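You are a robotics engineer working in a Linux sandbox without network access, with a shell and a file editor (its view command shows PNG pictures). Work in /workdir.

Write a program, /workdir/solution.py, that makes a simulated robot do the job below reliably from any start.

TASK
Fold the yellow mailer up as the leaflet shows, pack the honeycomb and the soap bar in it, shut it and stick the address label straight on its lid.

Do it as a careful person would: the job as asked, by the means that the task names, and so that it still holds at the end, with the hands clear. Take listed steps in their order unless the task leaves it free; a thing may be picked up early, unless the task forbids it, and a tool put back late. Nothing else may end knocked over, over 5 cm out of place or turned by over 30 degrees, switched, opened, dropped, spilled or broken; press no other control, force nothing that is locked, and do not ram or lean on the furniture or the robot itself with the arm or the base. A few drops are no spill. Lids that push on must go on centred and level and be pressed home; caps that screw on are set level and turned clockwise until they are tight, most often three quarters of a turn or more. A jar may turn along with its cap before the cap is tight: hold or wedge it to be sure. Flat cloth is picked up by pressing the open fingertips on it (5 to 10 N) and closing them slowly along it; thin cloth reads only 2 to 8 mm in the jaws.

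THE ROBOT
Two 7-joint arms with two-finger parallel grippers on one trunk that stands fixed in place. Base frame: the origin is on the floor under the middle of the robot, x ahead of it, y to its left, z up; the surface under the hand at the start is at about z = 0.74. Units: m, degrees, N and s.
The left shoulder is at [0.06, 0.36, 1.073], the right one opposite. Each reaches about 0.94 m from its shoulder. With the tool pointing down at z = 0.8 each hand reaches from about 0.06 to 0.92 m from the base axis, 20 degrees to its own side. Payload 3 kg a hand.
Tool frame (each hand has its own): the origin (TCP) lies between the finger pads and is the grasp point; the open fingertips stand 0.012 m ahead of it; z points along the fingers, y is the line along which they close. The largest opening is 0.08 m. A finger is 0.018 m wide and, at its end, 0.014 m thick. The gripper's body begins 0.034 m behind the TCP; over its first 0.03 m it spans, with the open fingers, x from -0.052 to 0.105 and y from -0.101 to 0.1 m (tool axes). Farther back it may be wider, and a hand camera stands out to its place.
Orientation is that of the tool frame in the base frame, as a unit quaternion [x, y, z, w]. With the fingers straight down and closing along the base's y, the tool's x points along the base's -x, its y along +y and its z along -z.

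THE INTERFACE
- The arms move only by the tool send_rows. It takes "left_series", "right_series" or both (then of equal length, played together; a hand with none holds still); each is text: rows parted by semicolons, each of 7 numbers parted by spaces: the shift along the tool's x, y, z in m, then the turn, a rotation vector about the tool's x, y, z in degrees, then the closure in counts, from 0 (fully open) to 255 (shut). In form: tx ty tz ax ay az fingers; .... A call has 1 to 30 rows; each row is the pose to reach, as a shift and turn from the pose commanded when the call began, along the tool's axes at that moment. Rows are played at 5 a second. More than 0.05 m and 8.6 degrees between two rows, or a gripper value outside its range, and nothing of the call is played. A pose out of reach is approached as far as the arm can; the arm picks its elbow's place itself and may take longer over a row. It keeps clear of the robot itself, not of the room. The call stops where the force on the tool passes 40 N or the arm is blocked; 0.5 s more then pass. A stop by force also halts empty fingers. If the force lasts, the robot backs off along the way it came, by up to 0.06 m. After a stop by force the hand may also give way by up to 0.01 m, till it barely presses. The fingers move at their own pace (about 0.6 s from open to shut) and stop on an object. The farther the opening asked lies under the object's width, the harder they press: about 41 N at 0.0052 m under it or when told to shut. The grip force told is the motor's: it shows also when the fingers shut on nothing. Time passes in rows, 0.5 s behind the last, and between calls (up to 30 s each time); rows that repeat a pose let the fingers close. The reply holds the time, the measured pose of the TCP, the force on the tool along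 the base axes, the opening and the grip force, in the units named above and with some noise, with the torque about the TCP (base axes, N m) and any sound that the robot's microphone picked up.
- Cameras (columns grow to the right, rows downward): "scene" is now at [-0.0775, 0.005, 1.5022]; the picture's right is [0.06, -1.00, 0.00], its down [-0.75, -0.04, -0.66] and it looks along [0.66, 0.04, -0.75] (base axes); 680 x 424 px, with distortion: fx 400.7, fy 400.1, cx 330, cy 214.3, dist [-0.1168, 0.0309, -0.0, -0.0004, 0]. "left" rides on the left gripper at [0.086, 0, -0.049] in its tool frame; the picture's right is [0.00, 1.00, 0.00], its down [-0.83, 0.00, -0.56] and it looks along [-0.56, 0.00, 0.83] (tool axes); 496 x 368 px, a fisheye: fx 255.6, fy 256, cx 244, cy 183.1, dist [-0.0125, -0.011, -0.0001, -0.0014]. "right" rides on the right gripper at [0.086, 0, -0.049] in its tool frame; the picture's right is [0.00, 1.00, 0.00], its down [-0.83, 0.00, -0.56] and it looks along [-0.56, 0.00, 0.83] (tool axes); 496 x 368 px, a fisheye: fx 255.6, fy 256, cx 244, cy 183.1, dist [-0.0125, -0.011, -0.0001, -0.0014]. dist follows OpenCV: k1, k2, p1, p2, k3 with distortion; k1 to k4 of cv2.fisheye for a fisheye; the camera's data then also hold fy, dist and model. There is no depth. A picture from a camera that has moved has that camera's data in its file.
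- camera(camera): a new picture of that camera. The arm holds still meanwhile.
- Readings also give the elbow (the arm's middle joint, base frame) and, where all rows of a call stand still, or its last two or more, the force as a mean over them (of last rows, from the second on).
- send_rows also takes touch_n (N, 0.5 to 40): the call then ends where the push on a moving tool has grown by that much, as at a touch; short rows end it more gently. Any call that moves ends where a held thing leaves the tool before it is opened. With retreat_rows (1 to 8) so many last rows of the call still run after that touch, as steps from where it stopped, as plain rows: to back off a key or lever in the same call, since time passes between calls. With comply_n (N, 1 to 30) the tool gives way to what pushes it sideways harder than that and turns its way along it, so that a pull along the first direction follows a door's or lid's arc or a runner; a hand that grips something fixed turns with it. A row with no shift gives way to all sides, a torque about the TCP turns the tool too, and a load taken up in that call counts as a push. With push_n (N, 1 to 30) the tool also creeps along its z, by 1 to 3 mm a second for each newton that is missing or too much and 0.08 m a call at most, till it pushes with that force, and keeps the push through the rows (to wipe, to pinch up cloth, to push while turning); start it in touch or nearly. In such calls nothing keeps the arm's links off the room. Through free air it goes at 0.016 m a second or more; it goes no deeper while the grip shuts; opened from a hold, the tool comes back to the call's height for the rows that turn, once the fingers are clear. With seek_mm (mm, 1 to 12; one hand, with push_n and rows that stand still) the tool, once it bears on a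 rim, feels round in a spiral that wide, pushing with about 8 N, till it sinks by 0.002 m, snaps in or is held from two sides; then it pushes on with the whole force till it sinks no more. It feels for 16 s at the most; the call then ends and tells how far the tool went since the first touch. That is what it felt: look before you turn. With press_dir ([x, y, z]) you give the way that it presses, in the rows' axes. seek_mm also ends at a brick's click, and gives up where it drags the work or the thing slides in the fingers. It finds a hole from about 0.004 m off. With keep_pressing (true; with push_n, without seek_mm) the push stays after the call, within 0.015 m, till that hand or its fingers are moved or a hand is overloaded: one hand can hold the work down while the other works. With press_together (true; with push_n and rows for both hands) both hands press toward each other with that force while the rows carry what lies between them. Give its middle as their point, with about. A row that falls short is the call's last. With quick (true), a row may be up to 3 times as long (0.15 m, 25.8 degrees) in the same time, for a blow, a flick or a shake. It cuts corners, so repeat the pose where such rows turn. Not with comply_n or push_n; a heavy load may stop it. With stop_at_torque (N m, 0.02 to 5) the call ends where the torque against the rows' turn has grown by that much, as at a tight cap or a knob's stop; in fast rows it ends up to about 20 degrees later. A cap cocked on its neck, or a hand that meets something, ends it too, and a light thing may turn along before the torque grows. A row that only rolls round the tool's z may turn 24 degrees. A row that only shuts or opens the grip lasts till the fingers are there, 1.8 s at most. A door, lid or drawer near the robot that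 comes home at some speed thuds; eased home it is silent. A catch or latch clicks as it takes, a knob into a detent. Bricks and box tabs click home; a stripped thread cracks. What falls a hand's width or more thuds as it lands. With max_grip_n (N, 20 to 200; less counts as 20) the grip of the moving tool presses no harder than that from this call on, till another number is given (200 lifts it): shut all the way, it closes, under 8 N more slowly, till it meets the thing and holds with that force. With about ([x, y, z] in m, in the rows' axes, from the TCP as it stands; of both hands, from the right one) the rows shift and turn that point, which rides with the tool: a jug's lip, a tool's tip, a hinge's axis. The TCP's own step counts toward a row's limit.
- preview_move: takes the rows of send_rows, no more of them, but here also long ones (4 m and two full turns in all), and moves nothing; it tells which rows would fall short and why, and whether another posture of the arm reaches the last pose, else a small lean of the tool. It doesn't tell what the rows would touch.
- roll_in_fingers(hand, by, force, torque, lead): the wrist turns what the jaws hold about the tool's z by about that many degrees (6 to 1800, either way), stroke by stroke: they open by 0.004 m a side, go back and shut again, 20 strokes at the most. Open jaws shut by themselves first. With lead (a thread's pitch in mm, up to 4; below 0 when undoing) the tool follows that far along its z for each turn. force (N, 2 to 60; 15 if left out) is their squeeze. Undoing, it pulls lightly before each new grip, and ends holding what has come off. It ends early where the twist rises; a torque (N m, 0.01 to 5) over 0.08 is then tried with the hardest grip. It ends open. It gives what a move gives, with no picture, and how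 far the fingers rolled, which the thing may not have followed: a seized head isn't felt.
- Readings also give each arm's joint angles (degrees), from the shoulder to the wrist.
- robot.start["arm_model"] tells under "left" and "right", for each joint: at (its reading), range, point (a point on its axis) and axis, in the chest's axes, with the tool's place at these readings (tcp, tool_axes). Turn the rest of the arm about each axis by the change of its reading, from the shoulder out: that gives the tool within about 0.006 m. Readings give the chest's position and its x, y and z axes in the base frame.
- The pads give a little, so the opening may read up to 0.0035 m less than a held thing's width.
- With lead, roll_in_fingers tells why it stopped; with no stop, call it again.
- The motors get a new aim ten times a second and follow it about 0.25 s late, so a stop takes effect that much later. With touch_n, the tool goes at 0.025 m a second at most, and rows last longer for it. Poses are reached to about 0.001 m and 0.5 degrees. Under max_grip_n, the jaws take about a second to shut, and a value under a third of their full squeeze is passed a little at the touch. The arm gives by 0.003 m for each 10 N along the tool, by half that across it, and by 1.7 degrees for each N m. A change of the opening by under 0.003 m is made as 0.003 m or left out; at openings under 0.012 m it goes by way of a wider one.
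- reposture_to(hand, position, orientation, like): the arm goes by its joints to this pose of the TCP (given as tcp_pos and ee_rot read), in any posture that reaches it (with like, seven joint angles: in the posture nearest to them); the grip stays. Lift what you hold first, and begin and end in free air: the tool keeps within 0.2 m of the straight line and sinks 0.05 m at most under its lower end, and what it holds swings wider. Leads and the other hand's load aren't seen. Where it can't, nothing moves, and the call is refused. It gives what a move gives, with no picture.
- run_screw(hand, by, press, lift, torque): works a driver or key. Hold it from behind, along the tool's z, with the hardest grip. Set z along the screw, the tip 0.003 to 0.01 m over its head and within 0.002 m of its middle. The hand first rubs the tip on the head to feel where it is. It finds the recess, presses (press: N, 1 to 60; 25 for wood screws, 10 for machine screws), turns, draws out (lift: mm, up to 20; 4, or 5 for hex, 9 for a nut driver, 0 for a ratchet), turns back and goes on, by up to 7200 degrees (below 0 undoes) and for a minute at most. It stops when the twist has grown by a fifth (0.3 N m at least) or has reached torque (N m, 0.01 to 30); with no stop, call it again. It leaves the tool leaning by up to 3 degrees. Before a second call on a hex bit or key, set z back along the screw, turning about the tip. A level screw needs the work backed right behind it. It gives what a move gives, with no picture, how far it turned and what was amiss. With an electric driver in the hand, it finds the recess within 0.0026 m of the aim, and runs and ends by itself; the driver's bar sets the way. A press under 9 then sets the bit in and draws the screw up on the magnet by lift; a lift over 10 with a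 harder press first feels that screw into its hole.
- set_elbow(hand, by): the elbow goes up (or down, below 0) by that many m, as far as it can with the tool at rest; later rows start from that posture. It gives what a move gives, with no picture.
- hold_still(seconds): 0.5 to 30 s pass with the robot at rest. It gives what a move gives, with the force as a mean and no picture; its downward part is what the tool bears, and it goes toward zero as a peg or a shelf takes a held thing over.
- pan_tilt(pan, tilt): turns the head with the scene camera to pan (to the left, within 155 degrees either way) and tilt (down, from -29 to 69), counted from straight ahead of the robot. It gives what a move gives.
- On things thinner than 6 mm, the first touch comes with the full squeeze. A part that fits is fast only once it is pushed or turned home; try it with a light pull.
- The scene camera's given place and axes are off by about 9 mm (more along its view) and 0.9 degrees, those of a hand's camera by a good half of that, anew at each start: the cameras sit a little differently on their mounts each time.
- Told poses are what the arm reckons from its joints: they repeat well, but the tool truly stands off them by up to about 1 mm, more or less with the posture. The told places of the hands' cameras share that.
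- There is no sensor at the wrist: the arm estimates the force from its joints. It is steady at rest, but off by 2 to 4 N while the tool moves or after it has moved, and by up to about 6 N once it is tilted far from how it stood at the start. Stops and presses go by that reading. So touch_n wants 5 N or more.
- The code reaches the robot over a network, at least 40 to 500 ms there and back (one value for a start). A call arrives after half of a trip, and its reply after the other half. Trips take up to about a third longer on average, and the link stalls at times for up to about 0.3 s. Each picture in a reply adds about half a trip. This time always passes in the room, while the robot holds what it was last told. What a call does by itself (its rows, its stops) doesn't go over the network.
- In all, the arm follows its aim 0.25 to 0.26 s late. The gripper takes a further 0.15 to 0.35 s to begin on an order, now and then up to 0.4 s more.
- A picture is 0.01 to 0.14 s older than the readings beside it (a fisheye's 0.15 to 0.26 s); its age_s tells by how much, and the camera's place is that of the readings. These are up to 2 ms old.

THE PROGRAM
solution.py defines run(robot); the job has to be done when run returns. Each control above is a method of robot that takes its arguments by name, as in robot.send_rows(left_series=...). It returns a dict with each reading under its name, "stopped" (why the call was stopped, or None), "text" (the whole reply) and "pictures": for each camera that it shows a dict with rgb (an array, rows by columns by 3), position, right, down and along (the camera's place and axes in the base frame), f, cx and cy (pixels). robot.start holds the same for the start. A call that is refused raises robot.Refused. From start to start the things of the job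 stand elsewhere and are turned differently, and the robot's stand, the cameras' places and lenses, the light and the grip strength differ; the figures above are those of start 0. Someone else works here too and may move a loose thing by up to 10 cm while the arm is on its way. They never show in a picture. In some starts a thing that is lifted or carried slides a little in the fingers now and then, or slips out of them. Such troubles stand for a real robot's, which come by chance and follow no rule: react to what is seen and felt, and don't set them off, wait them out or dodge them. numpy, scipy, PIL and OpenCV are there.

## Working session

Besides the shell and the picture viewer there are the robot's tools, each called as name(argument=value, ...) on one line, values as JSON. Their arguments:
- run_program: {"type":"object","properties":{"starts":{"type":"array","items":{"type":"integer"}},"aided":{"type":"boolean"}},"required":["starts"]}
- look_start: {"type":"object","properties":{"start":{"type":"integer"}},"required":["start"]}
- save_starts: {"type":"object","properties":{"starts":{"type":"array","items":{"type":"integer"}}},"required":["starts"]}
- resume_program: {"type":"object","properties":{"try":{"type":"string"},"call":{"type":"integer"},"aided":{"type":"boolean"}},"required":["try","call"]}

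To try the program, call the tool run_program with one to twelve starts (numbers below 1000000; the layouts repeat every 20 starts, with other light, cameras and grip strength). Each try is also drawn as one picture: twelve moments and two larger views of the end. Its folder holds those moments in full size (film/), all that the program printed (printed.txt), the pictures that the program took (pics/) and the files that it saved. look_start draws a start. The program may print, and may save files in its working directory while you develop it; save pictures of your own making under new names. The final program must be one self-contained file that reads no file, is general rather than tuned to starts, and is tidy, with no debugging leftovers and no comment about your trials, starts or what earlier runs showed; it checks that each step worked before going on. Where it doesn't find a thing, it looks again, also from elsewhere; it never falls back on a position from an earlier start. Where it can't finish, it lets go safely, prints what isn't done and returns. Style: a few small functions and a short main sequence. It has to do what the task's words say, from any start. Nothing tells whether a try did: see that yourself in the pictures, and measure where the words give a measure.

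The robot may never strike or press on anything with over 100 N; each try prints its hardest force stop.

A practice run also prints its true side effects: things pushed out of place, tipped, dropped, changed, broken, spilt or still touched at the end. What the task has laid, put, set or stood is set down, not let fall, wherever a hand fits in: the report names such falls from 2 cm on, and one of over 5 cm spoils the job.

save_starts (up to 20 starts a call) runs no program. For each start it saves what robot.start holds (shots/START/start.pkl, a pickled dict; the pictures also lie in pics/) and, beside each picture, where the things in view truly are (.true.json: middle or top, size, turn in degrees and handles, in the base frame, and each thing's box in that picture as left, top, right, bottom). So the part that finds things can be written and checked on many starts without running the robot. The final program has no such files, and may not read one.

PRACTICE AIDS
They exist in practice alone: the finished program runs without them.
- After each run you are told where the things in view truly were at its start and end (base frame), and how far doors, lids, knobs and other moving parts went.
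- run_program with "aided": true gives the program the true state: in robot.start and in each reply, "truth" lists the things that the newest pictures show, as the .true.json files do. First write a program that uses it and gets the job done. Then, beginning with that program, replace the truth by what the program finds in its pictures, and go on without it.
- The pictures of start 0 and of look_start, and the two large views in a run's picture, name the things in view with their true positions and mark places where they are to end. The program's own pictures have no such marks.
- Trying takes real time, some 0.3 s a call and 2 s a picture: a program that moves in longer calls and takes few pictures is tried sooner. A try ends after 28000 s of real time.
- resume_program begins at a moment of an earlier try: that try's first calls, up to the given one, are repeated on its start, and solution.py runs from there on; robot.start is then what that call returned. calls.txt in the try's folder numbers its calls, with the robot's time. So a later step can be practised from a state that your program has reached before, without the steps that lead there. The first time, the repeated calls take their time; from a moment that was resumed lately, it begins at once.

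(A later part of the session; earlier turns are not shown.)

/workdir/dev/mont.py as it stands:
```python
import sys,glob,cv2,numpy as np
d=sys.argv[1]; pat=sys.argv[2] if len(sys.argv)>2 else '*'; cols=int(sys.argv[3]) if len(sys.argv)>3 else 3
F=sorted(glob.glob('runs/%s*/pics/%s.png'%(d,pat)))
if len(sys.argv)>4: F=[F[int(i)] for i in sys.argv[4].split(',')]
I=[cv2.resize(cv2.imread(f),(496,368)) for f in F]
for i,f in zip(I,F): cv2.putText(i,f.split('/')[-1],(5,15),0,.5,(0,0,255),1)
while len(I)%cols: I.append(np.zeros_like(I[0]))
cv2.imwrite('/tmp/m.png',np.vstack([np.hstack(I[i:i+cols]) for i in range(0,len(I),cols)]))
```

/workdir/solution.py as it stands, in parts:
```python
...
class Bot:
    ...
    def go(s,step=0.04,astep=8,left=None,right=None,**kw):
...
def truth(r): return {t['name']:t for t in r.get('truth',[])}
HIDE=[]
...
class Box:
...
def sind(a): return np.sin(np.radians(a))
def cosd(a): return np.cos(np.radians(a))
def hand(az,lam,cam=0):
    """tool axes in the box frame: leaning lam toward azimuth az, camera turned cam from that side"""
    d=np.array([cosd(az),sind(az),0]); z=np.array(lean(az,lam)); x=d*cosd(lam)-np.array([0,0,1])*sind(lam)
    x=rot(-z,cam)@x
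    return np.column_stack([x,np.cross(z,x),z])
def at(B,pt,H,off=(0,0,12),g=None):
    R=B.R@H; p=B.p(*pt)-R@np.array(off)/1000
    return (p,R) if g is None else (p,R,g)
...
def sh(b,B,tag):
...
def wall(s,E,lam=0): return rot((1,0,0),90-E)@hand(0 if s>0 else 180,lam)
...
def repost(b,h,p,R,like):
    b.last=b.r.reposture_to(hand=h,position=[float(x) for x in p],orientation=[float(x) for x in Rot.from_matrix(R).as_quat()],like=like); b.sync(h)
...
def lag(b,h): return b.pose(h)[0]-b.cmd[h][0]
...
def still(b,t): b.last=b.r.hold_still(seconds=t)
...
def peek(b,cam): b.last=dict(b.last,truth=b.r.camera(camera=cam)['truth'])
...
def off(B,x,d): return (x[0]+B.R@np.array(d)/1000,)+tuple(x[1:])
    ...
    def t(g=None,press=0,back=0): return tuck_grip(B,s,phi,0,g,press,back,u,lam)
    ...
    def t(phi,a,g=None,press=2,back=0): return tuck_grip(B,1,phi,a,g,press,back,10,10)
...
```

View /tmp/m.png

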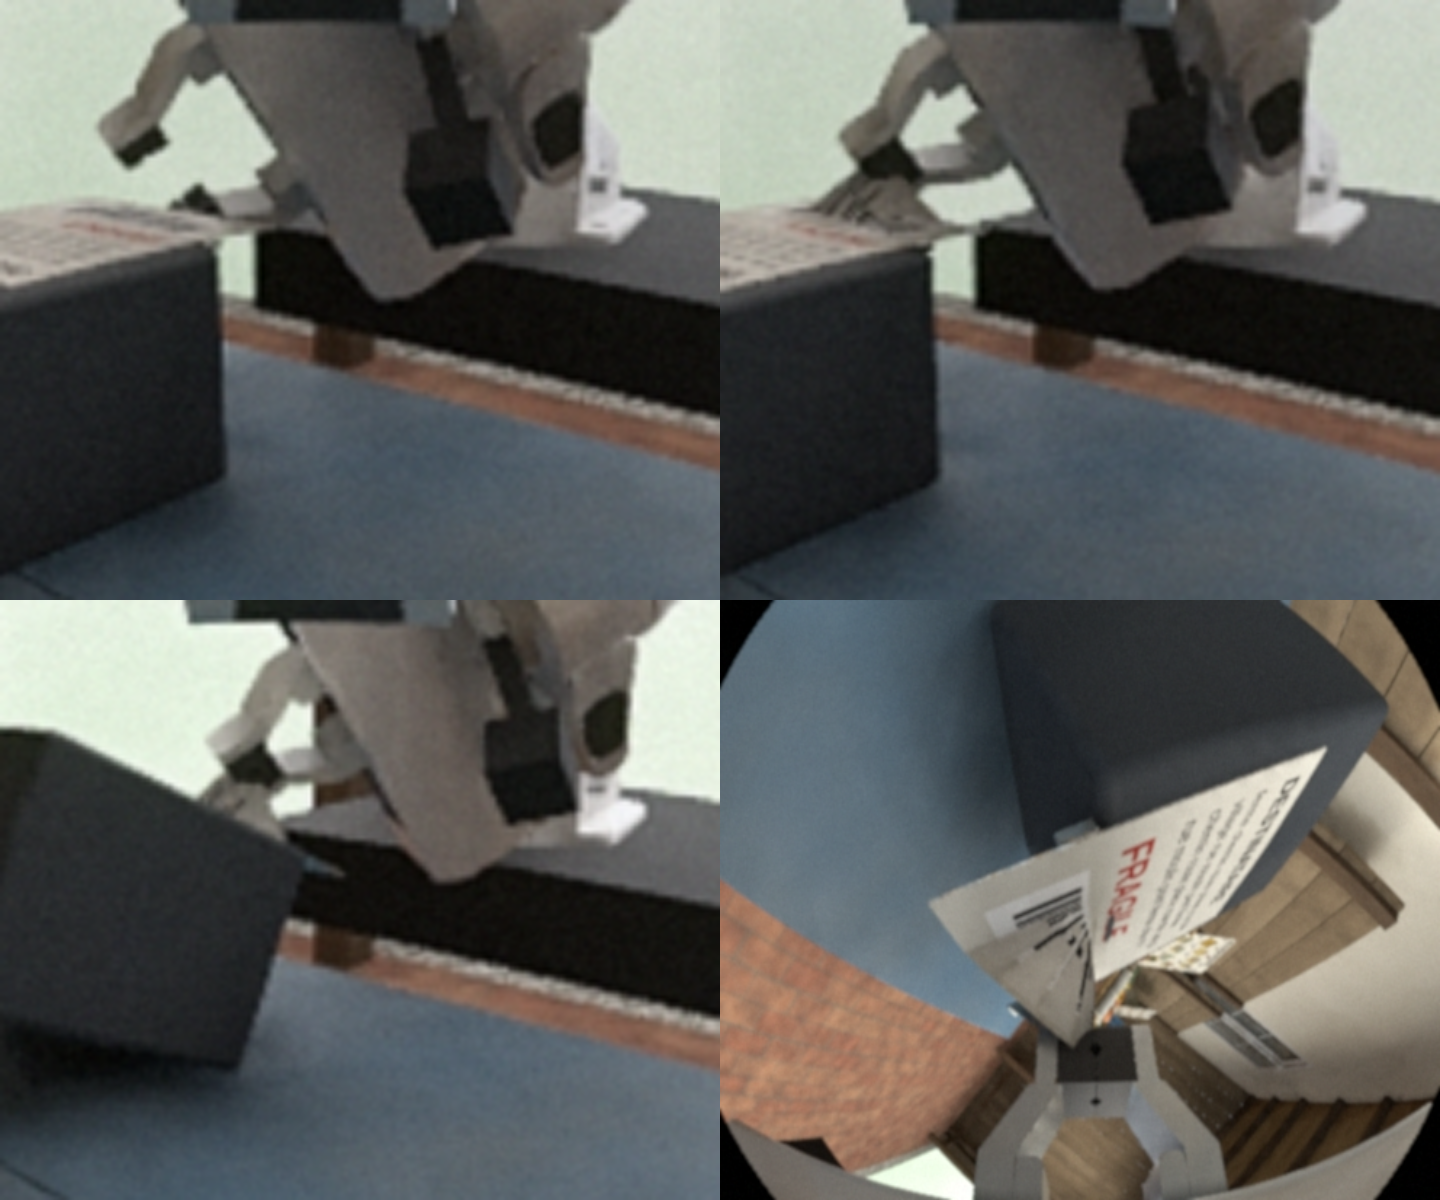

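```bash
cd /workdir; cat > dev/e39.py <<'E'
HIDE+='F B lfe rfe lbe rbe Lo Lt Li Ro Ri Rt lw rw tuck lid'.split()
def lab(b):
    T=truth(b.last); print('   ',*[[v for k,v in T.get(n,{}).items() if k not in('box','name','size')] for n in ('address label','label feeder')])
def run(robot):
    b=Bot(robot); b.keep=False
    L=Box(0.5,-0.268,-104,0.815)
    g=lambda E,r,o=0,up=0:at(L,(0,-19-r*cosd(E),r*sind(E)+up),wall(-1,E,20),(0,0,12),int(255*(1-o/80)))
    repost(b,'right',*g(40,60,up=40)[:2],[-20,40,40,150,-90,90,-100])
    b.go(left=[at(L,(-400,120,150),hand(180,20)),at(L,(-300,0,50),hand(180,35,0))])
    b.go(right=[g(40,55,34,-20),g(40,16,34,-3)]); sh(b,L,'pre')
    b.go(right=[g(40,16)]*6,max_grip_n=20); sh(b,L,'grip'); print(b.last['right_opening'],b.last['right_finger_force']); peek(b,'left'); lab(b)
    for E,r in ((40,19),(40,22),(40,16),(60,16),(60,19),(60,22),(60,16),(90,16),(90,19),(90,22),(90,26),(90,32),(90,45)):
        b.go(step=0.003,right=[g(E,r)]*2); sh(b,L,'E%d r%d'%(E,r)); peek(b,'right'); lab(b)
    peek(b,'left')
E
cat dev/lib[0-4].py dev/e39.py > solution.py
```

```text
(no output)
```

run_program(starts=[0], aided=true)

```text
start 0: the program ran to its end; ended at 38 s after 37 calls; force stops 0; side effects: none; picture: runs/063_start0/film.png
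truly, at the start (base frame, m): yellow mailer middle [0.515, 0.03, 0.741], turned -97.0 degrees; honeycomb middle [0.651, 0.3, 0.75], turned 115.0 degrees; yellow mailer inside top [0.519, 0.029, 0.743], turned -97.0 degrees; soap bar middle [0.652, 0.439, 0.749], turned 99.0 degrees; address label middle [0.5, -0.268, 0.815], turned -104.0 degrees; yellow mailer left inner wall middle [0.539, 0.218, 0.741], turned to 0.0 degrees (shut 90.0, open 0.0); yellow mailer left wall top middle [0.535, 0.184, 0.741], turned to 0.0 degrees (shut 90.0, open 0.0); yellow mailer left outer wall middle [0.53, 0.149, 0.741], turned to 0.0 degrees (shut 90.0, open 0.0); yellow mailer right front ear middle [0.409, -0.069, 0.741], turned to -0.0 degrees (shut 90.0, open 0.0); yellow mailer left front ear middle [0.438, 0.153, 0.741], turned to -0.0 degrees (shut 90.0, open 0.0); yellow mailer right outer wall middle [0.499, -0.089, 0.741], turned to 0.0 degrees (shut 90.0, open 0.0); yellow mailer front wall middle [0.423, 0.042, 0.741], turned to 0.0 degrees (shut 90.0, open 0.0); yellow mailer left back ear middle [0.62, 0.13, 0.741], turned to 0.0 degrees (shut 90.0, open 0.0); yellow mailer right wall top middle [0.494, -0.124, 0.741], turned to 0.0 degrees (shut 90.0, open 0.0); yellow mailer right inner wall middle [0.49, -0.158, 0.741], turned to 0.0 degrees (shut 90.0, open 0.0); yellow mailer right back ear middle [0.591, -0.093, 0.741], turned to 0.0 degrees (shut 90.0, open 0.0)
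truly, at the end (base frame, m): yellow mailer middle [0.515, 0.03, 0.741], turned -97.0 degrees; honeycomb middle [0.651, 0.3, 0.75], turned 115.0 degrees; yellow mailer inside top [0.519, 0.029, 0.743], turned -97.0 degrees; soap bar middle [0.652, 0.439, 0.749], turned 99.0 degrees; address label middle [0.498, -0.269, 0.839], turned -103.0 degrees; label feeder middle [0.527, -0.275, 0.783], turned -103.0 degrees; yellow mailer back wall middle [0.607, 0.018, 0.741], turned to -0.0 degrees (shut 90.0, open 0.0); yellow mailer right inner wall middle [0.49, -0.158, 0.741], turned to 0.0 degrees (shut 90.0, open 0.0); yellow mailer left back ear middle [0.62, 0.13, 0.741], turned to 0.0 degrees (shut 90.0, open 0.0); yellow mailer lid middle [0.697, 0.006, 0.741], turned to -0.0 degrees (shut 90.0, open 0.0); yellow mailer right back ear middle [0.591, -0.093, 0.741], turned to 0.0 degrees (shut 90.0, open 0.0); yellow mailer left outer wall middle [0.53, 0.149, 0.741], turned to 0.0 degrees (shut 90.0, open 0.0); yellow mailer right wall top middle [0.494, -0.124, 0.741], turned to 0.0 degrees (shut 90.0, open 0.0); yellow mailer right outer wall middle [0.499, -0.089, 0.741], turned to 0.0 degrees (shut 90.0, open 0.0); yellow mailer front wall middle [0.423, 0.042, 0.741], turned to 0.0 degrees (shut 90.0, open 0.0); yellow mailer left lid wing middle [0.711, 0.105, 0.741], turned to 0.0 degrees (shut 90.0, open 0.0)
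truly, parts that move: yellow mailer left inner wall turns from 90 (shut) to 0 (open) degrees: 0 at the start, 0 to 0 on the way, 0 at the end; yellow mailer left wall top turns from 90 (shut) to 0 (open) degrees: 0 at the start, 0 to 0 on the way, 0 at the end; yellow mailer left outer wall turns from 90 (shut) to 0 (open) degrees: 0 at the start, 0 to 0 on the way, 0 at the end; yellow mailer right front ear turns from 90 (shut) to 0 (open) degrees: -0 at the start, -0 to -0 on the way, -0 at the end; yellow mailer left front ear turns from 90 (shut) to 0 (open) degrees: -0 at the start, -0 to -0 on the way, -0 at the end; yellow mailer right outer wall turns from 90 (shut) to 0 (open) degrees: 0 at the start, 0 to 0 on the way, 0 at the end; yellow mailer front wall turns from 90 (shut) to 0 (open) degrees: 0 at the start, 0 to 0 on the way, 0 at the end; yellow mailer left back ear turns from 90 (shut) to 0 (open) degrees: 0 at the start, 0 to 0 on the way, 0 at the end
.815]]
E40 r19 l e[0,1,-1] F[-1,-1,0] r e[0,4,0] F[-1,11,-3]  | [0.515, 0.03, 0.741] y-97 t0
    [[0.5, -0.268, 0.826], -104.0, 0, [0.814, 0.837]] [[0.532, -0.276, 0.777], -104.0, 0, [0.74, 0.815]]
E40 r22 l e[0,1,-1] F[-1,-1,0] r e[0,4,-2] F[0,9,-7]  | [0.515, 0.03, 0.741] y-97 t0
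    [[0.497, -0.268, 0.826], -104.0, 0, [0.814, 0.837]] [[0.529, -0.275, 0.777], -104.0, 0, [0.74, 0.815]]
E40 r16 l e[0,0,0] F[-1,-1,0] r e[0,-1,2] F[5,-3,7]  | [0.515, 0.03, 0.741] y-97 t0
    [[0.497, -0.268, 0.826], -104.0, 0, [0.814, 0.837]] [[0.529, -0.275, 0.777], -104.0, 0, [0.74, 0.815]]
E60 r16 l e[0,0,0] F[-1,-1,0] r e[0,-1,2] F[5,-6,8]  | [0.515, 0.03, 0.741] y-97 t0
    [[0.497, -0.268, 0.829], -104.0, 0, [0.814, 0.845]] [[0.529, -0.275, 0.777], -104.0, 0, [0.74, 0.815]]
E60 r19 l e[0,0,0] F[-1,-1,0] r e[0,0,0] F[1,-1,-1]  | [0.515, 0.03, 0.741] y-97 t0
    [[0.497, -0.268, 0.829], -104.0, 0, [0.814, 0.845]] [[0.529, -0.275, 0.777], -104.0, 0, [0.74, 0.815]]
E60 r22 l e[0,1,-1] F[-1,-2,0] r e[0,2,-3] F[1,6,-7]  | [0.515, 0.03, 0.741] y-97 t0
    [[0.497, -0.268, 0.829], -104.0, 0, [0.814, 0.845]] [[0.529, -0.275, 0.777], -104.0, 0, [0.74, 0.815]]
E60 r16 l e[0,0,0] F[-1,-1,0] r e[0,-1,2] F[5,-5,8]  | [0.515, 0.03, 0.741] y-97 t0
    [[0.497, -0.268, 0.829], -104.0, 0, [0.814, 0.845]] [[0.529, -0.275, 0.777], -104.0, 0, [0.74, 0.815]]
E90 r16 l e[0,0,0] F[-2,-1,2] r e[0,0,2] F[2,-3,9]  | [0.515, 0.03, 0.741] y-97 t0
    [[0.497, -0.268, 0.832], -104.0, 0, [0.814, 0.849]] [[0.529, -0.275, 0.777], -104.0, 0, [0.74, 0.815]]
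E90 r19 l e[0,0,0] F[-2,-2,1] r e[-1,0,-1] F[0,0,0]  | [0.515, 0.03, 0.741] y-97 t0
    [[0.497, -0.268, 0.832], -104.0, 0, [0.814, 0.849]] [[0.529, -0.275, 0.777], -104.0, 0, [0.74, 0.815]]
E90 r22 l e[0,1,-1] F[-2,-2,1] r e[0,-1,-4] F[-2,2,-9]  | [0.515, 0.03, 0.741] y-97 t0
    [[0.497, -0.268, 0.832], -104.0, 0, [0.814, 0.849]] [[0.529, -0.275, 0.777], -104.0, 0, [0.74, 0.815]]
E90 r26 l e[0,1,-1] F[-2,-1,2] r e[0,0,-5] F[-1,3,-14]  | [0.515, 0.03, 0.741] y-97 t0
    [[0.497, -0.268, 0.833], -103.0, 1, [0.816, 0.851]] [[0.529, -0.276, 0.779], -103.0, 1, [0.74, 0.817]]
E90 r32 l e[0,0,-1] F[0,0,1] r e[0,-1,-4] F[2,-1,-12]  | [0.515, 0.03, 0.741] y-97 t0
    [[0.497, -0.268, 0.836], -104.0, 3, [0.817, 0.855]] [[0.527, -0.275, 0.781], -104.0, 3, [0.74, 0.821]]
E90 r45 l e[0,1,-1] F[0,-1,2] r e[1,0,-4] F[4,1,-13]  | [0.515, 0.03, 0.741] y-97 t0
    [[0.498, -0.269, 0.839], -103.0, 5, [0.818, 0.859]] [[0.527, -0.275, 0.783], -103.0, 5, [0.74, 0.825]]
```

```bash
cd /workdir; head -c 900 runs/063_start0/printed.txt; grep -l leaflet runs/*/printed.txt | head; ls runs/00[1-3]*/pics; ls /tmp/*.png | head -30
```

```text
pre     l e[0,0,0] F[0,-1,0] r e[0,0,-1] F[2,1,0]  | [0.515, 0.03, 0.741] y-97 t0
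grip    l e[0,0,0] F[-1,-1,0] r e[0,2,2] F[1,2,7]  | [0.515, 0.03, 0.741] y-97 t0
0.0004 29.6
    [[0.5, -0.268, 0.826], -104.0, 0, [0.814, 0.837]] [[0.532, -0.276, 0.777], -104.0, 0, [0.74, 0.815]]
E40 r19 l e[0,1,-1] F[-1,-1,0] r e[0,4,0] F[-1,11,-3]  | [0.515, 0.03, 0.741] y-97 t0
    [[0.5, -0.268, 0.826], -104.0, 0, [0.814, 0.837]] [[0.532, -0.276, 0.777], -104.0, 0, [0.74, 0.815]]
E40 r22 l e[0,1,-1] F[-1,-1,0] r e[0,4,-2] F[0,9,-7]  | [0.515, 0.03, 0.741] y-97 t0
    [[0.497, -0.268, 0.826], -104.0, 0, [0.814, 0.837]] [[0.529, -0.275, 0.777], -104.0, 0, [0.74, 0.815]]
E40 r16 l e[0,0,0] F[-1,-1,0] r e[0,-1,2] F[5,-3,7]  | [0.515, 0.03, 0.741] y-97 t0
    [[0.497, -0.268, 0.826], -104.0, 0, [0.814, 0.837]] [[0.529, -0.275, 0.777], -104.0, 0, [0.74, 0.815]]
E60 r16 l e[0,0,0] F[-1,-1,0] r e[0,-1,2] F[5runs/002_start0/printed.txt
runs/002_start0/pics:
000_left.json
000_left.png
000_right.json
000_right.png
000_scene.json
000_scene.png
002_scene.json
002_scene.png
004_right.json
004_right.png
007_right.json
007_right.png
009_right.json
009_right.png
012_right.json
012_right.png

runs/003_start0/pics:
000_left.json
000_left.png
000_right.json
000_right.png
000_scene.json
000_scene.png
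002_scene.json
002_scene.png
035_scene.json
035_scene.png
036_right.json
036_right.png
/tmp/a.png
/tmp/b.png
/tmp/m.png
/tmp/m0.png
/tmp/m1.png
/tmp/v.png
```

```bash
cd /workdir; python3 dev/mont.py 002 '0*right' 3
```

```text
(no output)
```

View /tmp/m.png

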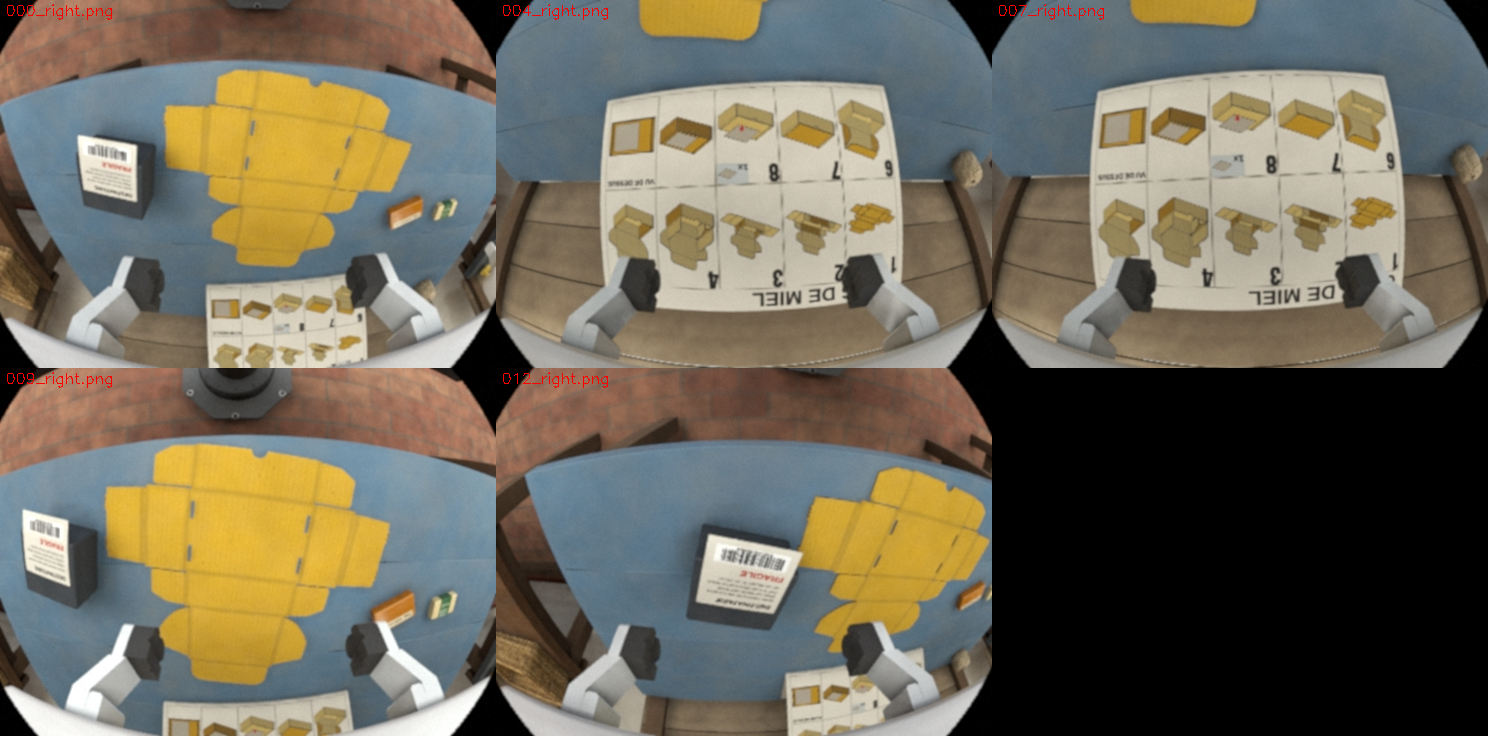

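```bash
cd /workdir; python3 -c "
import cv2
im=cv2.imread('runs/002_start0/pics/004_right.png')[80:200,100:300][::-1,::-1]
cv2.imwrite('/tmp/m.png',cv2.resize(im,None,fx=6,fy=6,interpolation=cv2.INTER_CUBIC))"
```

```text
(no output)
```

View /tmp/m.png

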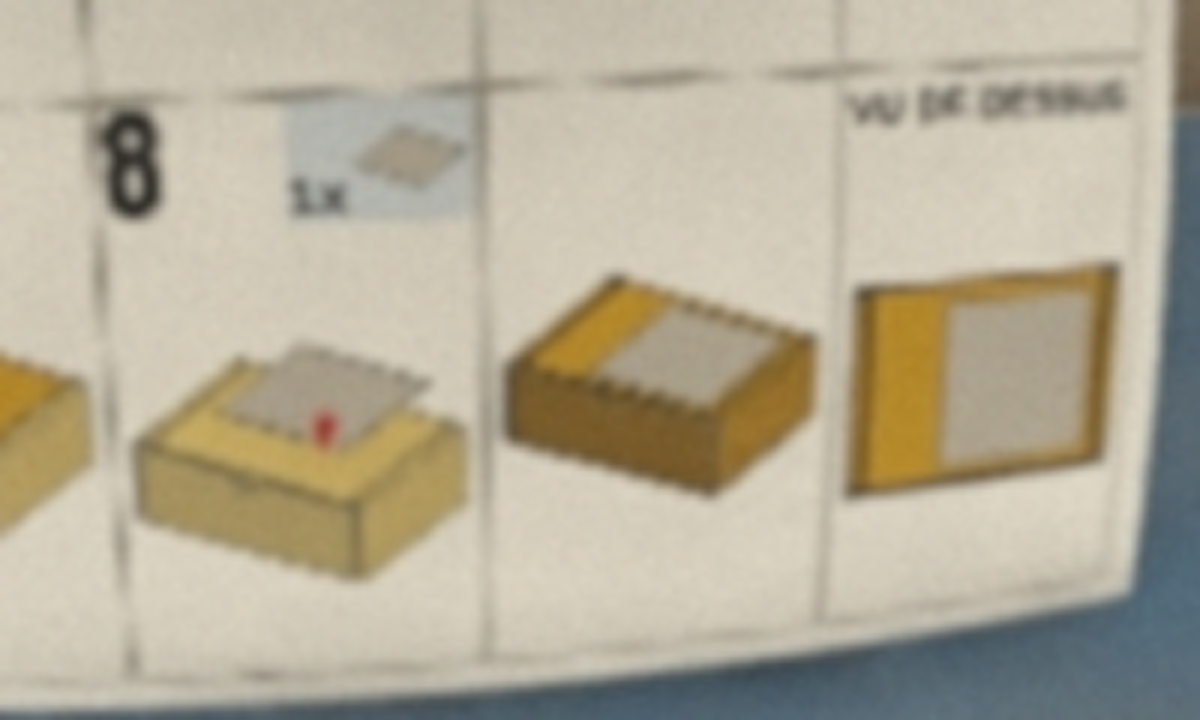

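```bash
cd /workdir; cat > dev/e39.py <<'E'
HIDE+='F B lfe rfe lbe rbe Lo Lt Li Ro Ri Rt lw rw tuck lid'.split()
def lab(b):
    T=truth(b.last); print('   ',*[[v for k,v in T.get(n,{}).items() if k not in('box','name','size')] for n in ('address label','label feeder')])
def run(robot):
    b=Bot(robot); b.keep=False
    L=Box(0.5,-0.268,-104,0.815)
    g=lambda E,r,o=0,up=0,dv=0:at(L,(0,dv-16.7-r*cosd(E),r*sind(E)+up),wall(-1,E,0),(0,0,12),int(255*(1-o/80)))
    repost(b,'right',*g(45,60,up=40)[:2],[-20,40,40,150,-90,90,-100])
    b.go(right=[g(45,55,34,-20),g(45,18,34,-3)]); sh(b,L,'pre')
    b.go(right=[g(45,18)]*6); sh(b,L,'grip'); print(b.last['right_opening'],b.last['right_finger_force'])
    f=lambda w:at(L,(-35,75,w),hand(150,40),g=255)
    b.go(left=[off(L,f(60),(-150,0,50)),f(20)]); b.go(step=0.004,left=[f(-6)]); sh(b,L,'hold')
    for up,dv in ((0,-4),(0,-8),(0,-11),(0,-14),(0,0),(4,-4),(7,-7),(10,-10),(0,0)):
        b.go(step=0.003,right=[g(45,18,0,up,dv)]*2); sh(b,L,'up%d dv%d'%(up,dv)); peek(b,'right'); lab(b)
    peek(b,'left')
E
cat dev/lib[0-4].py dev/e39.py > solution.py
```

```text
(no output)
```

run_program(starts=[0], aided=true)

```text
start 0: the program ran to its end; ended at 33 s after 29 calls; force stops 0; side effects: hp label feed is still touched; hp label is still touched; picture: runs/064_start0/film.png
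truly, at the start (base frame, m): yellow mailer middle [0.515, 0.03, 0.741], turned -97.0 degrees; honeycomb middle [0.651, 0.3, 0.75], turned 115.0 degrees; yellow mailer inside top [0.519, 0.029, 0.743], turned -97.0 degrees; soap bar middle [0.652, 0.439, 0.749], turned 99.0 degrees; address label middle [0.5, -0.268, 0.815], turned -104.0 degrees; yellow mailer left inner wall middle [0.539, 0.218, 0.741], turned to 0.0 degrees (shut 90.0, open 0.0); yellow mailer left wall top middle [0.535, 0.184, 0.741], turned to 0.0 degrees (shut 90.0, open 0.0); yellow mailer left outer wall middle [0.53, 0.149, 0.741], turned to 0.0 degrees (shut 90.0, open 0.0); yellow mailer right front ear middle [0.409, -0.069, 0.741], turned to -0.0 degrees (shut 90.0, open 0.0); yellow mailer left front ear middle [0.438, 0.153, 0.741], turned to -0.0 degrees (shut 90.0, open 0.0); yellow mailer right outer wall middle [0.499, -0.089, 0.741], turned to 0.0 degrees (shut 90.0, open 0.0); yellow mailer front wall middle [0.423, 0.042, 0.741], turned to 0.0 degrees (shut 90.0, open 0.0); yellow mailer left back ear middle [0.62, 0.13, 0.741], turned to 0.0 degrees (shut 90.0, open 0.0); yellow mailer right wall top middle [0.494, -0.124, 0.741], turned to 0.0 degrees (shut 90.0, open 0.0); yellow mailer right inner wall middle [0.49, -0.158, 0.741], turned to 0.0 degrees (shut 90.0, open 0.0); yellow mailer right back ear middle [0.591, -0.093, 0.741], turned to 0.0 degrees (shut 90.0, open 0.0)
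truly, at the end (base frame, m): yellow mailer middle [0.515, 0.03, 0.741], turned -97.0 degrees; yellow mailer inside top [0.519, 0.029, 0.743], turned -97.0 degrees; address label middle [0.495, -0.267, 0.827], turned -104.0 degrees; label feeder middle [0.527, -0.275, 0.777], turned -104.0 degrees; yellow mailer right inner wall middle [0.49, -0.158, 0.741], turned to 0.0 degrees (shut 90.0, open 0.0); yellow mailer right wall top middle [0.494, -0.124, 0.741], turned to 0.0 degrees (shut 90.0, open 0.0); yellow mailer right back ear middle [0.591, -0.093, 0.741], turned to 0.0 degrees (shut 90.0, open 0.0); yellow mailer right outer wall middle [0.499, -0.089, 0.741], turned to 0.0 degrees (shut 90.0, open 0.0); yellow mailer right lid wing middle [0.685, -0.094, 0.741], turned to 0.0 degrees (shut 90.0, open 0.0); yellow mailer right front ear middle [0.409, -0.069, 0.741], turned to -0.0 degrees (shut 90.0, open 0.0); yellow mailer back wall middle [0.607, 0.018, 0.741], turned to -0.0 degrees (shut 90.0, open 0.0); yellow mailer lid middle [0.697, 0.006, 0.741], turned to -0.0 degrees (shut 90.0, open 0.0); yellow mailer front wall middle [0.423, 0.042, 0.741], turned to 0.0 degrees (shut 90.0, open 0.0); yellow mailer tuck flap middle [0.784, -0.005, 0.741], turned to -0.0 degrees (shut 90.0, open 0.0); yellow mailer left lid wing middle [0.711, 0.105, 0.741], turned to 0.0 degrees (shut 90.0, open 0.0); yellow mailer left back ear middle [0.62, 0.13, 0.741], turned to 0.0 degrees (shut 90.0, open 0.0)
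truly, parts that move: yellow mailer left inner wall turns from 90 (shut) to 0 (open) degrees: 0 at the start, 0 to 0 on the way, 0 at the end; yellow mailer left wall top turns from 90 (shut) to 0 (open) degrees: 0 at the start, 0 to 0 on the way, 0 at the end; yellow mailer left outer wall turns from 90 (shut) to 0 (open) degrees: 0 at the start, 0 to 0 on the way, 0 at the end; yellow mailer right front ear turns from 90 (shut) to 0 (open) degrees: -0 at the start, -0 to -0 on the way, -0 at the end; yellow mailer left front ear turns from 90 (shut) to 0 (open) degrees: -0 at the start, -0 to -0 on the way, -0 at the end; yellow mailer right outer wall turns from 90 (shut) to 0 (open) degrees: 0 at the start, 0 to 0 on the way, 0 at the end; yellow mailer front wall turns from 90 (shut) to 0 (open) degrees: 0 at the start, 0 to 0 on the way, 0 at the end; yellow mailer left back ear turns from 90 (shut) to 0 (open) degrees: 0 at the start, 0 to 0 on the way, 0 at the end
pre     l e[0,0,0] F[1,0,2] r e[0,0,0] F[2,0,-1]  | [0.515, 0.03, 0.741] y-97 t0
grip    l e[0,0,0] F[1,0,2] r e[0,1,0] F[1,1,2]  | [0.515, 0.03, 0.741] y-97 t0
0.0002 39.4
hold    l e[0,1,12] F[-1,-9,24] r e[0,1,0] F[1,2,1]  | [0.515, 0.03, 0.741] y-97 t0
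up0 dv-4 l e[0,1,12] F[-2,-11,24] r e[0,5,0] F[2,12,-1]  | [0.515, 0.03, 0.741] y-97 t0
    [[0.5, -0.268, 0.827], -104.0, 0, [0.814, 0.839]] [[0.532, -0.276, 0.777], -104.0, 0, [0.74, 0.815]]
up0 dv-8 l e[0,1,12] F[-2,-11,24] r e[0,8,0] F[-1,18,-1]  | [0.515, 0.03, 0.741] y-97 t0
    [[0.5, -0.268, 0.826], -104.0, 0, [0.814, 0.839]] [[0.532, -0.276, 0.777], -104.0, 0, [0.74, 0.815]]
up0 dv-11 l e[0,1,12] F[-2,-11,24] r e[0,11,0] F[-2,25,-1]  | [0.515, 0.03, 0.741] y-97 t0
    [[0.5, -0.268, 0.826], -104.0, 0, [0.814, 0.838]] [[0.532, -0.276, 0.777], -104.0, 0, [0.74, 0.815]]
up0 dv-14 l e[0,1,13] F[-1,-10,25] r e[-1,12,0] F[-1,26,-1]  | [0.515, 0.03, 0.741] y-97 t0
    [[0.498, -0.268, 0.826], -104.0, 0, [0.814, 0.838]] [[0.53, -0.276, 0.777], -104.0, 0, [0.74, 0.815]]
up0 dv0 l e[0,1,13] F[1,-7,23] r e[-1,-1,1] F[-1,-1,1]  | [0.515, 0.03, 0.741] y-97 t0
    [[0.498, -0.268, 0.827], -104.0, 0, [0.814, 0.839]] [[0.53, -0.276, 0.777], -104.0, 0, [0.74, 0.815]]
up4 dv-4 l e[0,1,13] F[0,-9,24] r e[-1,3,-3] F[-4,9,-11]  | [0.515, 0.03, 0.741] y-97 t0
    [[0.498, -0.268, 0.827], -104.0, 0, [0.814, 0.84]] [[0.53, -0.276, 0.777], -104.0, 0, [0.74, 0.815]]
up7 dv-7 l e[0,1,13] F[-1,-10,25] r e[-1,6,-6] F[-4,15,-18]  | [0.515, 0.03, 0.741] y-97 t0
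    [[0.498, -0.268, 0.827], -104.0, 0, [0.814, 0.84]] [[0.53, -0.276, 0.777], -104.0, 0, [0.74, 0.815]]
up10 dv-10 l e[0,0,13] F[2,-6,24] r e[0,6,-7] F[-5,18,-24]  | [0.515, 0.03, 0.741] y-97 t0
    [[0.495, -0.268, 0.828], -104.0, 1, [0.816, 0.841]] [[0.527, -0.276, 0.778], -104.0, 1, [0.74, 0.816]]
up0 dv0 l e[0,0,12] F[1,-8,23] r e[0,-5,1] F[5,-10,5]  | [0.515, 0.03, 0.741] y-97 t0
    [[0.495, -0.267, 0.827], -104.0, 0, [0.814, 0.84]] [[0.527, -0.275, 0.777], -104.0, 0, [0.74, 0.815]]
```

```bash
cd /workdir
cat > dev/e39.py <<'E'
HIDE+='F B lfe rfe lbe rbe Lo Lt Li Ro Ri Rt lw rw tuck lid'.split()
def run(robot):
    b=Bot(robot); b.keep=False
    L=Box(0.5,-0.268,-104,0.815); U=[0]
    def g(E,r,o=0,up=0,dv=0,du=0,lam=0): return at(L,(U[0]+du,dv-16.7-r*cosd(E),r*sind(E)+up),wall(-1,E,lam),(0,0,12),int(255*(1-o/80)))
    def p(tag):
        peek(b,'right'); T=truth(b.last); t=T.get('address label',{}); f=T.get('label feeder',{})
        print(tag,np.round(L.R.T@lag(b,'right')*1000),np.round(L.R.T@b.last['right_contact_force']),b.last['right_opening'],t.get('centre'),t.get('foot_top_z'),t.get('tilt'),f.get('centre'),b.last['stopped'] or '','short' if 'short' in b.last['text'] else '')
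    def mv(tag,*a,**k): b.go(step=0.003,right=[g(*a,**k)]*2); p(tag)
    repost(b,'right',*g(45,60,up=40)[:2],[-20,40,40,150,-90,90,-100])
    b.go(right=[g(45,55,34,-20),g(45,14,34,-3)])
    b.go(right=[g(45,14)]*6); p('grip')
    mv('pull',45,18); still(b,12); p('dwell')
    mv('du+',45,14,du=4); mv('du-',45,14,du=-4); mv('tw+',45,14,lam=6); mv('tw-',45,14,lam=-6)
    mv('flat',30,14); mv('flat pull',30,19); mv('flat up',30,14,up=4); mv('flat dn',30,14,up=-5)
    mv('90',90,16); mv('90 pull',90,20); mv('120',120,18); mv('120 pull',120,22); mv('145',145,20); mv('145 pull',145,24); mv('back',45,14)
    b.go(right=[g(45,14,34,-3)]*4+[g(45,55,34,-20)]); p('open')
    U[0]=36
    b.go(right=[g(45,55,34,-20),g(45,16,34,-3)]); b.go(right=[g(45,16)]*6); p('corner'); mv('pull',45,21); mv('90',90,16); mv('90 pull',90,21)
E
cat dev/lib[0-4].py dev/e39.py > solution.py
```

```text
(no output)
```

run_program(starts=[0], aided=true)

```text
start 0: the program ran to its end; ended at 65 s after 53 calls; force stops 2, the hardest at 47 N; side effects: none; picture: runs/065_start0/film.png
truly, at the start (base frame, m): yellow mailer middle [0.515, 0.03, 0.741], turned -97.0 degrees; honeycomb middle [0.651, 0.3, 0.75], turned 115.0 degrees; yellow mailer inside top [0.519, 0.029, 0.743], turned -97.0 degrees; soap bar middle [0.652, 0.439, 0.749], turned 99.0 degrees; address label middle [0.5, -0.268, 0.815], turned -104.0 degrees; yellow mailer left inner wall middle [0.539, 0.218, 0.741], turned to 0.0 degrees (shut 90.0, open 0.0); yellow mailer left wall top middle [0.535, 0.184, 0.741], turned to 0.0 degrees (shut 90.0, open 0.0); yellow mailer left outer wall middle [0.53, 0.149, 0.741], turned to 0.0 degrees (shut 90.0, open 0.0); yellow mailer right front ear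 middle [0.409, -0.069, 0.741], turned to -0.0 degrees (shut 90.0, open 0.0); yellow mailer left front ear middle [0.438, 0.153, 0.741], turned to -0.0 degrees (shut 90.0, open 0.0); yellow mailer right outer wall middle [0.499, -0.089, 0.741], turned to 0.0 degrees (shut 90.0, open 0.0); yellow mailer front wall middle [0.423, 0.042, 0.741], turned to 0.0 degrees (shut 90.0, open 0.0); yellow mailer left back ear middle [0.62, 0.13, 0.741], turned to 0.0 degrees (shut 90.0, open 0.0); yellow mailer right wall top middle [0.494, -0.124, 0.741], turned to 0.0 degrees (shut 90.0, open 0.0); yellow mailer right inner wall middle [0.49, -0.158, 0.741], turned to 0.0 degrees (shut 90.0, open 0.0); yellow mailer right back ear middle [0.591, -0.093, 0.741], turned to 0.0 degrees (shut 90.0, open 0.0)
truly, at the end (base frame, m): yellow mailer middle [0.515, 0.03, 0.741], turned -97.0 degrees; honeycomb middle [0.651, 0.3, 0.75], turned 115.0 degrees; yellow mailer inside top [0.519, 0.029, 0.743], turned -97.0 degrees; soap bar middle [0.652, 0.439, 0.749], turned 99.0 degrees; address label middle [0.505, -0.269, 0.815], turned -103.0 degrees; label feeder middle [0.537, -0.277, 0.777], turned -103.0 degrees; yellow mailer right inner wall middle [0.49, -0.158, 0.741], turned to 0.0 degrees (shut 90.0, open 0.0); yellow mailer right wall top middle [0.494, -0.124, 0.741], turned to 0.0 degrees (shut 90.0, open 0.0); yellow mailer right outer wall middle [0.499, -0.089, 0.741], turned to 0.0 degrees (shut 90.0, open 0.0); yellow mailer right back ear middle [0.591, -0.093, 0.741], turned to 0.0 degrees (shut 90.0, open 0.0); yellow mailer right front ear middle [0.409, -0.069, 0.741], turned to -0.0 degrees (shut 90.0, open 0.0); yellow mailer left inner wall middle [0.539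, 0.218, 0.741], turned to 0.0 degrees (shut 90.0, open 0.0); yellow mailer left wall top middle [0.535, 0.184, 0.741], turned to 0.0 degrees (shut 90.0, open 0.0); yellow mailer right lid wing middle [0.685, -0.094, 0.741], turned to 0.0 degrees (shut 90.0, open 0.0); yellow mailer left outer wall middle [0.53, 0.149, 0.741], turned to 0.0 degrees (shut 90.0, open 0.0); yellow mailer left front ear middle [0.438, 0.153, 0.741], turned to -0.0 degrees (shut 90.0, open 0.0)
truly, parts that move: yellow mailer left inner wall turns from 90 (shut) to 0 (open) degrees: 0 at the start, 0 to 0 on the way, 0 at the end; yellow mailer left wall top turns from 90 (shut) to 0 (open) degrees: 0 at the start, 0 to 0 on the way, 0 at the end; yellow mailer left outer wall turns from 90 (shut) to 0 (open) degrees: 0 at the start, 0 to 0 on the way, 0 at the end; yellow mailer right front ear turns from 90 (shut) to 0 (open) degrees: -0 at the start, -0 to -0 on the way, -0 at the end; yellow mailer left front ear turns from 90 (shut) to 0 (open) degrees: -0 at the start, -0 to -0 on the way, -0 at the end; yellow mailer right outer wall turns from 90 (shut) to 0 (open) degrees: 0 at the start, 0 to 0 on the way, 0 at the end; yellow mailer front wall turns from 90 (shut) to 0 (open) degrees: 0 at the start, 0 to 0 on the way, 0 at the end; yellow mailer left back ear turns from 90 (shut) to 0 (open) degrees: 0 at the start, 0 to 0 on the way, 0 at the end

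dwell [-0.  3. -2.] [-1.  6. -6.] 0.0004 [0.5, -0.268, 0.827] [0.814, 0.839] 0 [0.532, -0.276, 0.777]  
du+ [-4.  0.  1.] [-10.   0.   0.] 0.0004 [0.5, -0.269, 0.827] [0.814, 0.839] 0 [0.532, -0.276, 0.777]  
du- [ 4. -0.  1.] [14. -1.  4.] 0.0004 [0.5, -0.268, 0.827] [0.814, 0.839] 0 [0.532, -0.276, 0.777]  
tw+ [ 1. -0.  1.] [ 7. -3.  4.] 0.0004 [0.5, -0.268, 0.827] [0.814, 0.839] 0 [0.532, -0.276, 0.777]  
tw- [-2.  0.  1.] [-4.  1.  3.] 0.0004 [0.5, -0.268, 0.827] [0.814, 0.839] 0 [0.532, -0.276, 0.777]  
flat [-0.  0.  1.] [5. 0. 5.] 0.0004 [0.5, -0.268, 0.823] [0.814, 0.832] 0 [0.532, -0.276, 0.777]  
flat pull [-0.  4. -2.] [ 3. 10.  0.] 0.0004 [0.5, -0.268, 0.823] [0.814, 0.832] 0 [0.532, -0.276, 0.777]  
flat up [-0.  0. -3.] [ 3.  2. -2.] 0.0004 [0.5, -0.268, 0.824] [0.814, 0.833] 0 [0.532, -0.276, 0.777]  
flat dn [-0. -0.  5.] [ 8. -5. 14.] 0.0004 [0.5, -0.268, 0.823] [0.814, 0.832] 0 [0.532, -0.276, 0.777]  
90 [ 1. -1. -1.] [ 4. -4. -2.] 0.0004 [0.499, -0.269, 0.832] [0.814, 0.849] 0 [0.531, -0.276, 0.777]  
90 pull [ 1.  0. -3.] [  5.  -1. -11.] 0.0004 [0.5, -0.269, 0.833] [0.816, 0.851] 1 [0.532, -0.276, 0.778]  
120 [ 0. -3. -2.] [  3. -11.  -3.] 0.0004 [0.499, -0.268, 0.83] [0.814, 0.845] 0 [0.531, -0.276, 0.777]  
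120 pull [ 0. -2. -2.] [  5. -10.  -5.] 0.0004 [0.501, -0.269, 0.832] [0.816, 0.848] 2 [0.532, -0.276, 0.779]  
145 [0. 0. 0.] [ 3. -3. -3.] 0.0004 [0.5, -0.269, 0.83] [0.816, 0.845] 1 [0.532, -0.276, 0.778] stopped in row 3 (right hand): the force on the tool passed its limit at 40 N (the readings are from after the stop); the commanded pose is now the measured one 
145 pull [0. 0. 0.] [ 2. -4. -6.] 0.0004 [0.512, -0.271, 0.838] [0.82, 0.855] 8 [0.539, -0.278, 0.786] stopped in row 5 (right hand): the force on the tool passed its limit at 47 N (the readings are from after the stop); the commanded pose is now the measured one 
back [-0.  4.  2.] [-3.  7. -2.] 0.0004 [0.504, -0.269, 0.827] [0.814, 0.84] 0 [0.536, -0.276, 0.777]  
open [0. 2. 3.] [ 2.  1. -0.] 0.0344 [0.503, -0.269, 0.815] [0.814, 0.816] 0 [0.535, -0.276, 0.777]  
corner [-0.  1.  2.] [2. 0. 2.] 0.0 [0.505, -0.269, 0.815] [0.814, 0.816] 0 [0.537, -0.277, 0.777]  
pull [-0.  2.  2.] [ 3. -0.  0.] 0.0 [0.505, -0.269, 0.815] [0.814, 0.816] 0 [0.537, -0.277, 0.777]  
90 [-1.  1.  2.] [ 4. -1.  0.] 0.0 [0.505, -0.269, 0.815] [0.814, 0.816] 0 [0.537, -0.277, 0.777]  
90 pull [0. 1. 2.] [ 3. -0. -0.] 0.0 [0.505, -0.269, 0.815] [0.814, 0.816] 0 [0.537, -0.277, 0.777]
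```

```bash
cd /workdir; ls runs/065_start0/pics | grep -c png; python3 dev/mont.py 065 '*right' 3 1,8,12,14,16,19,20,21,23
```

```text
26
```

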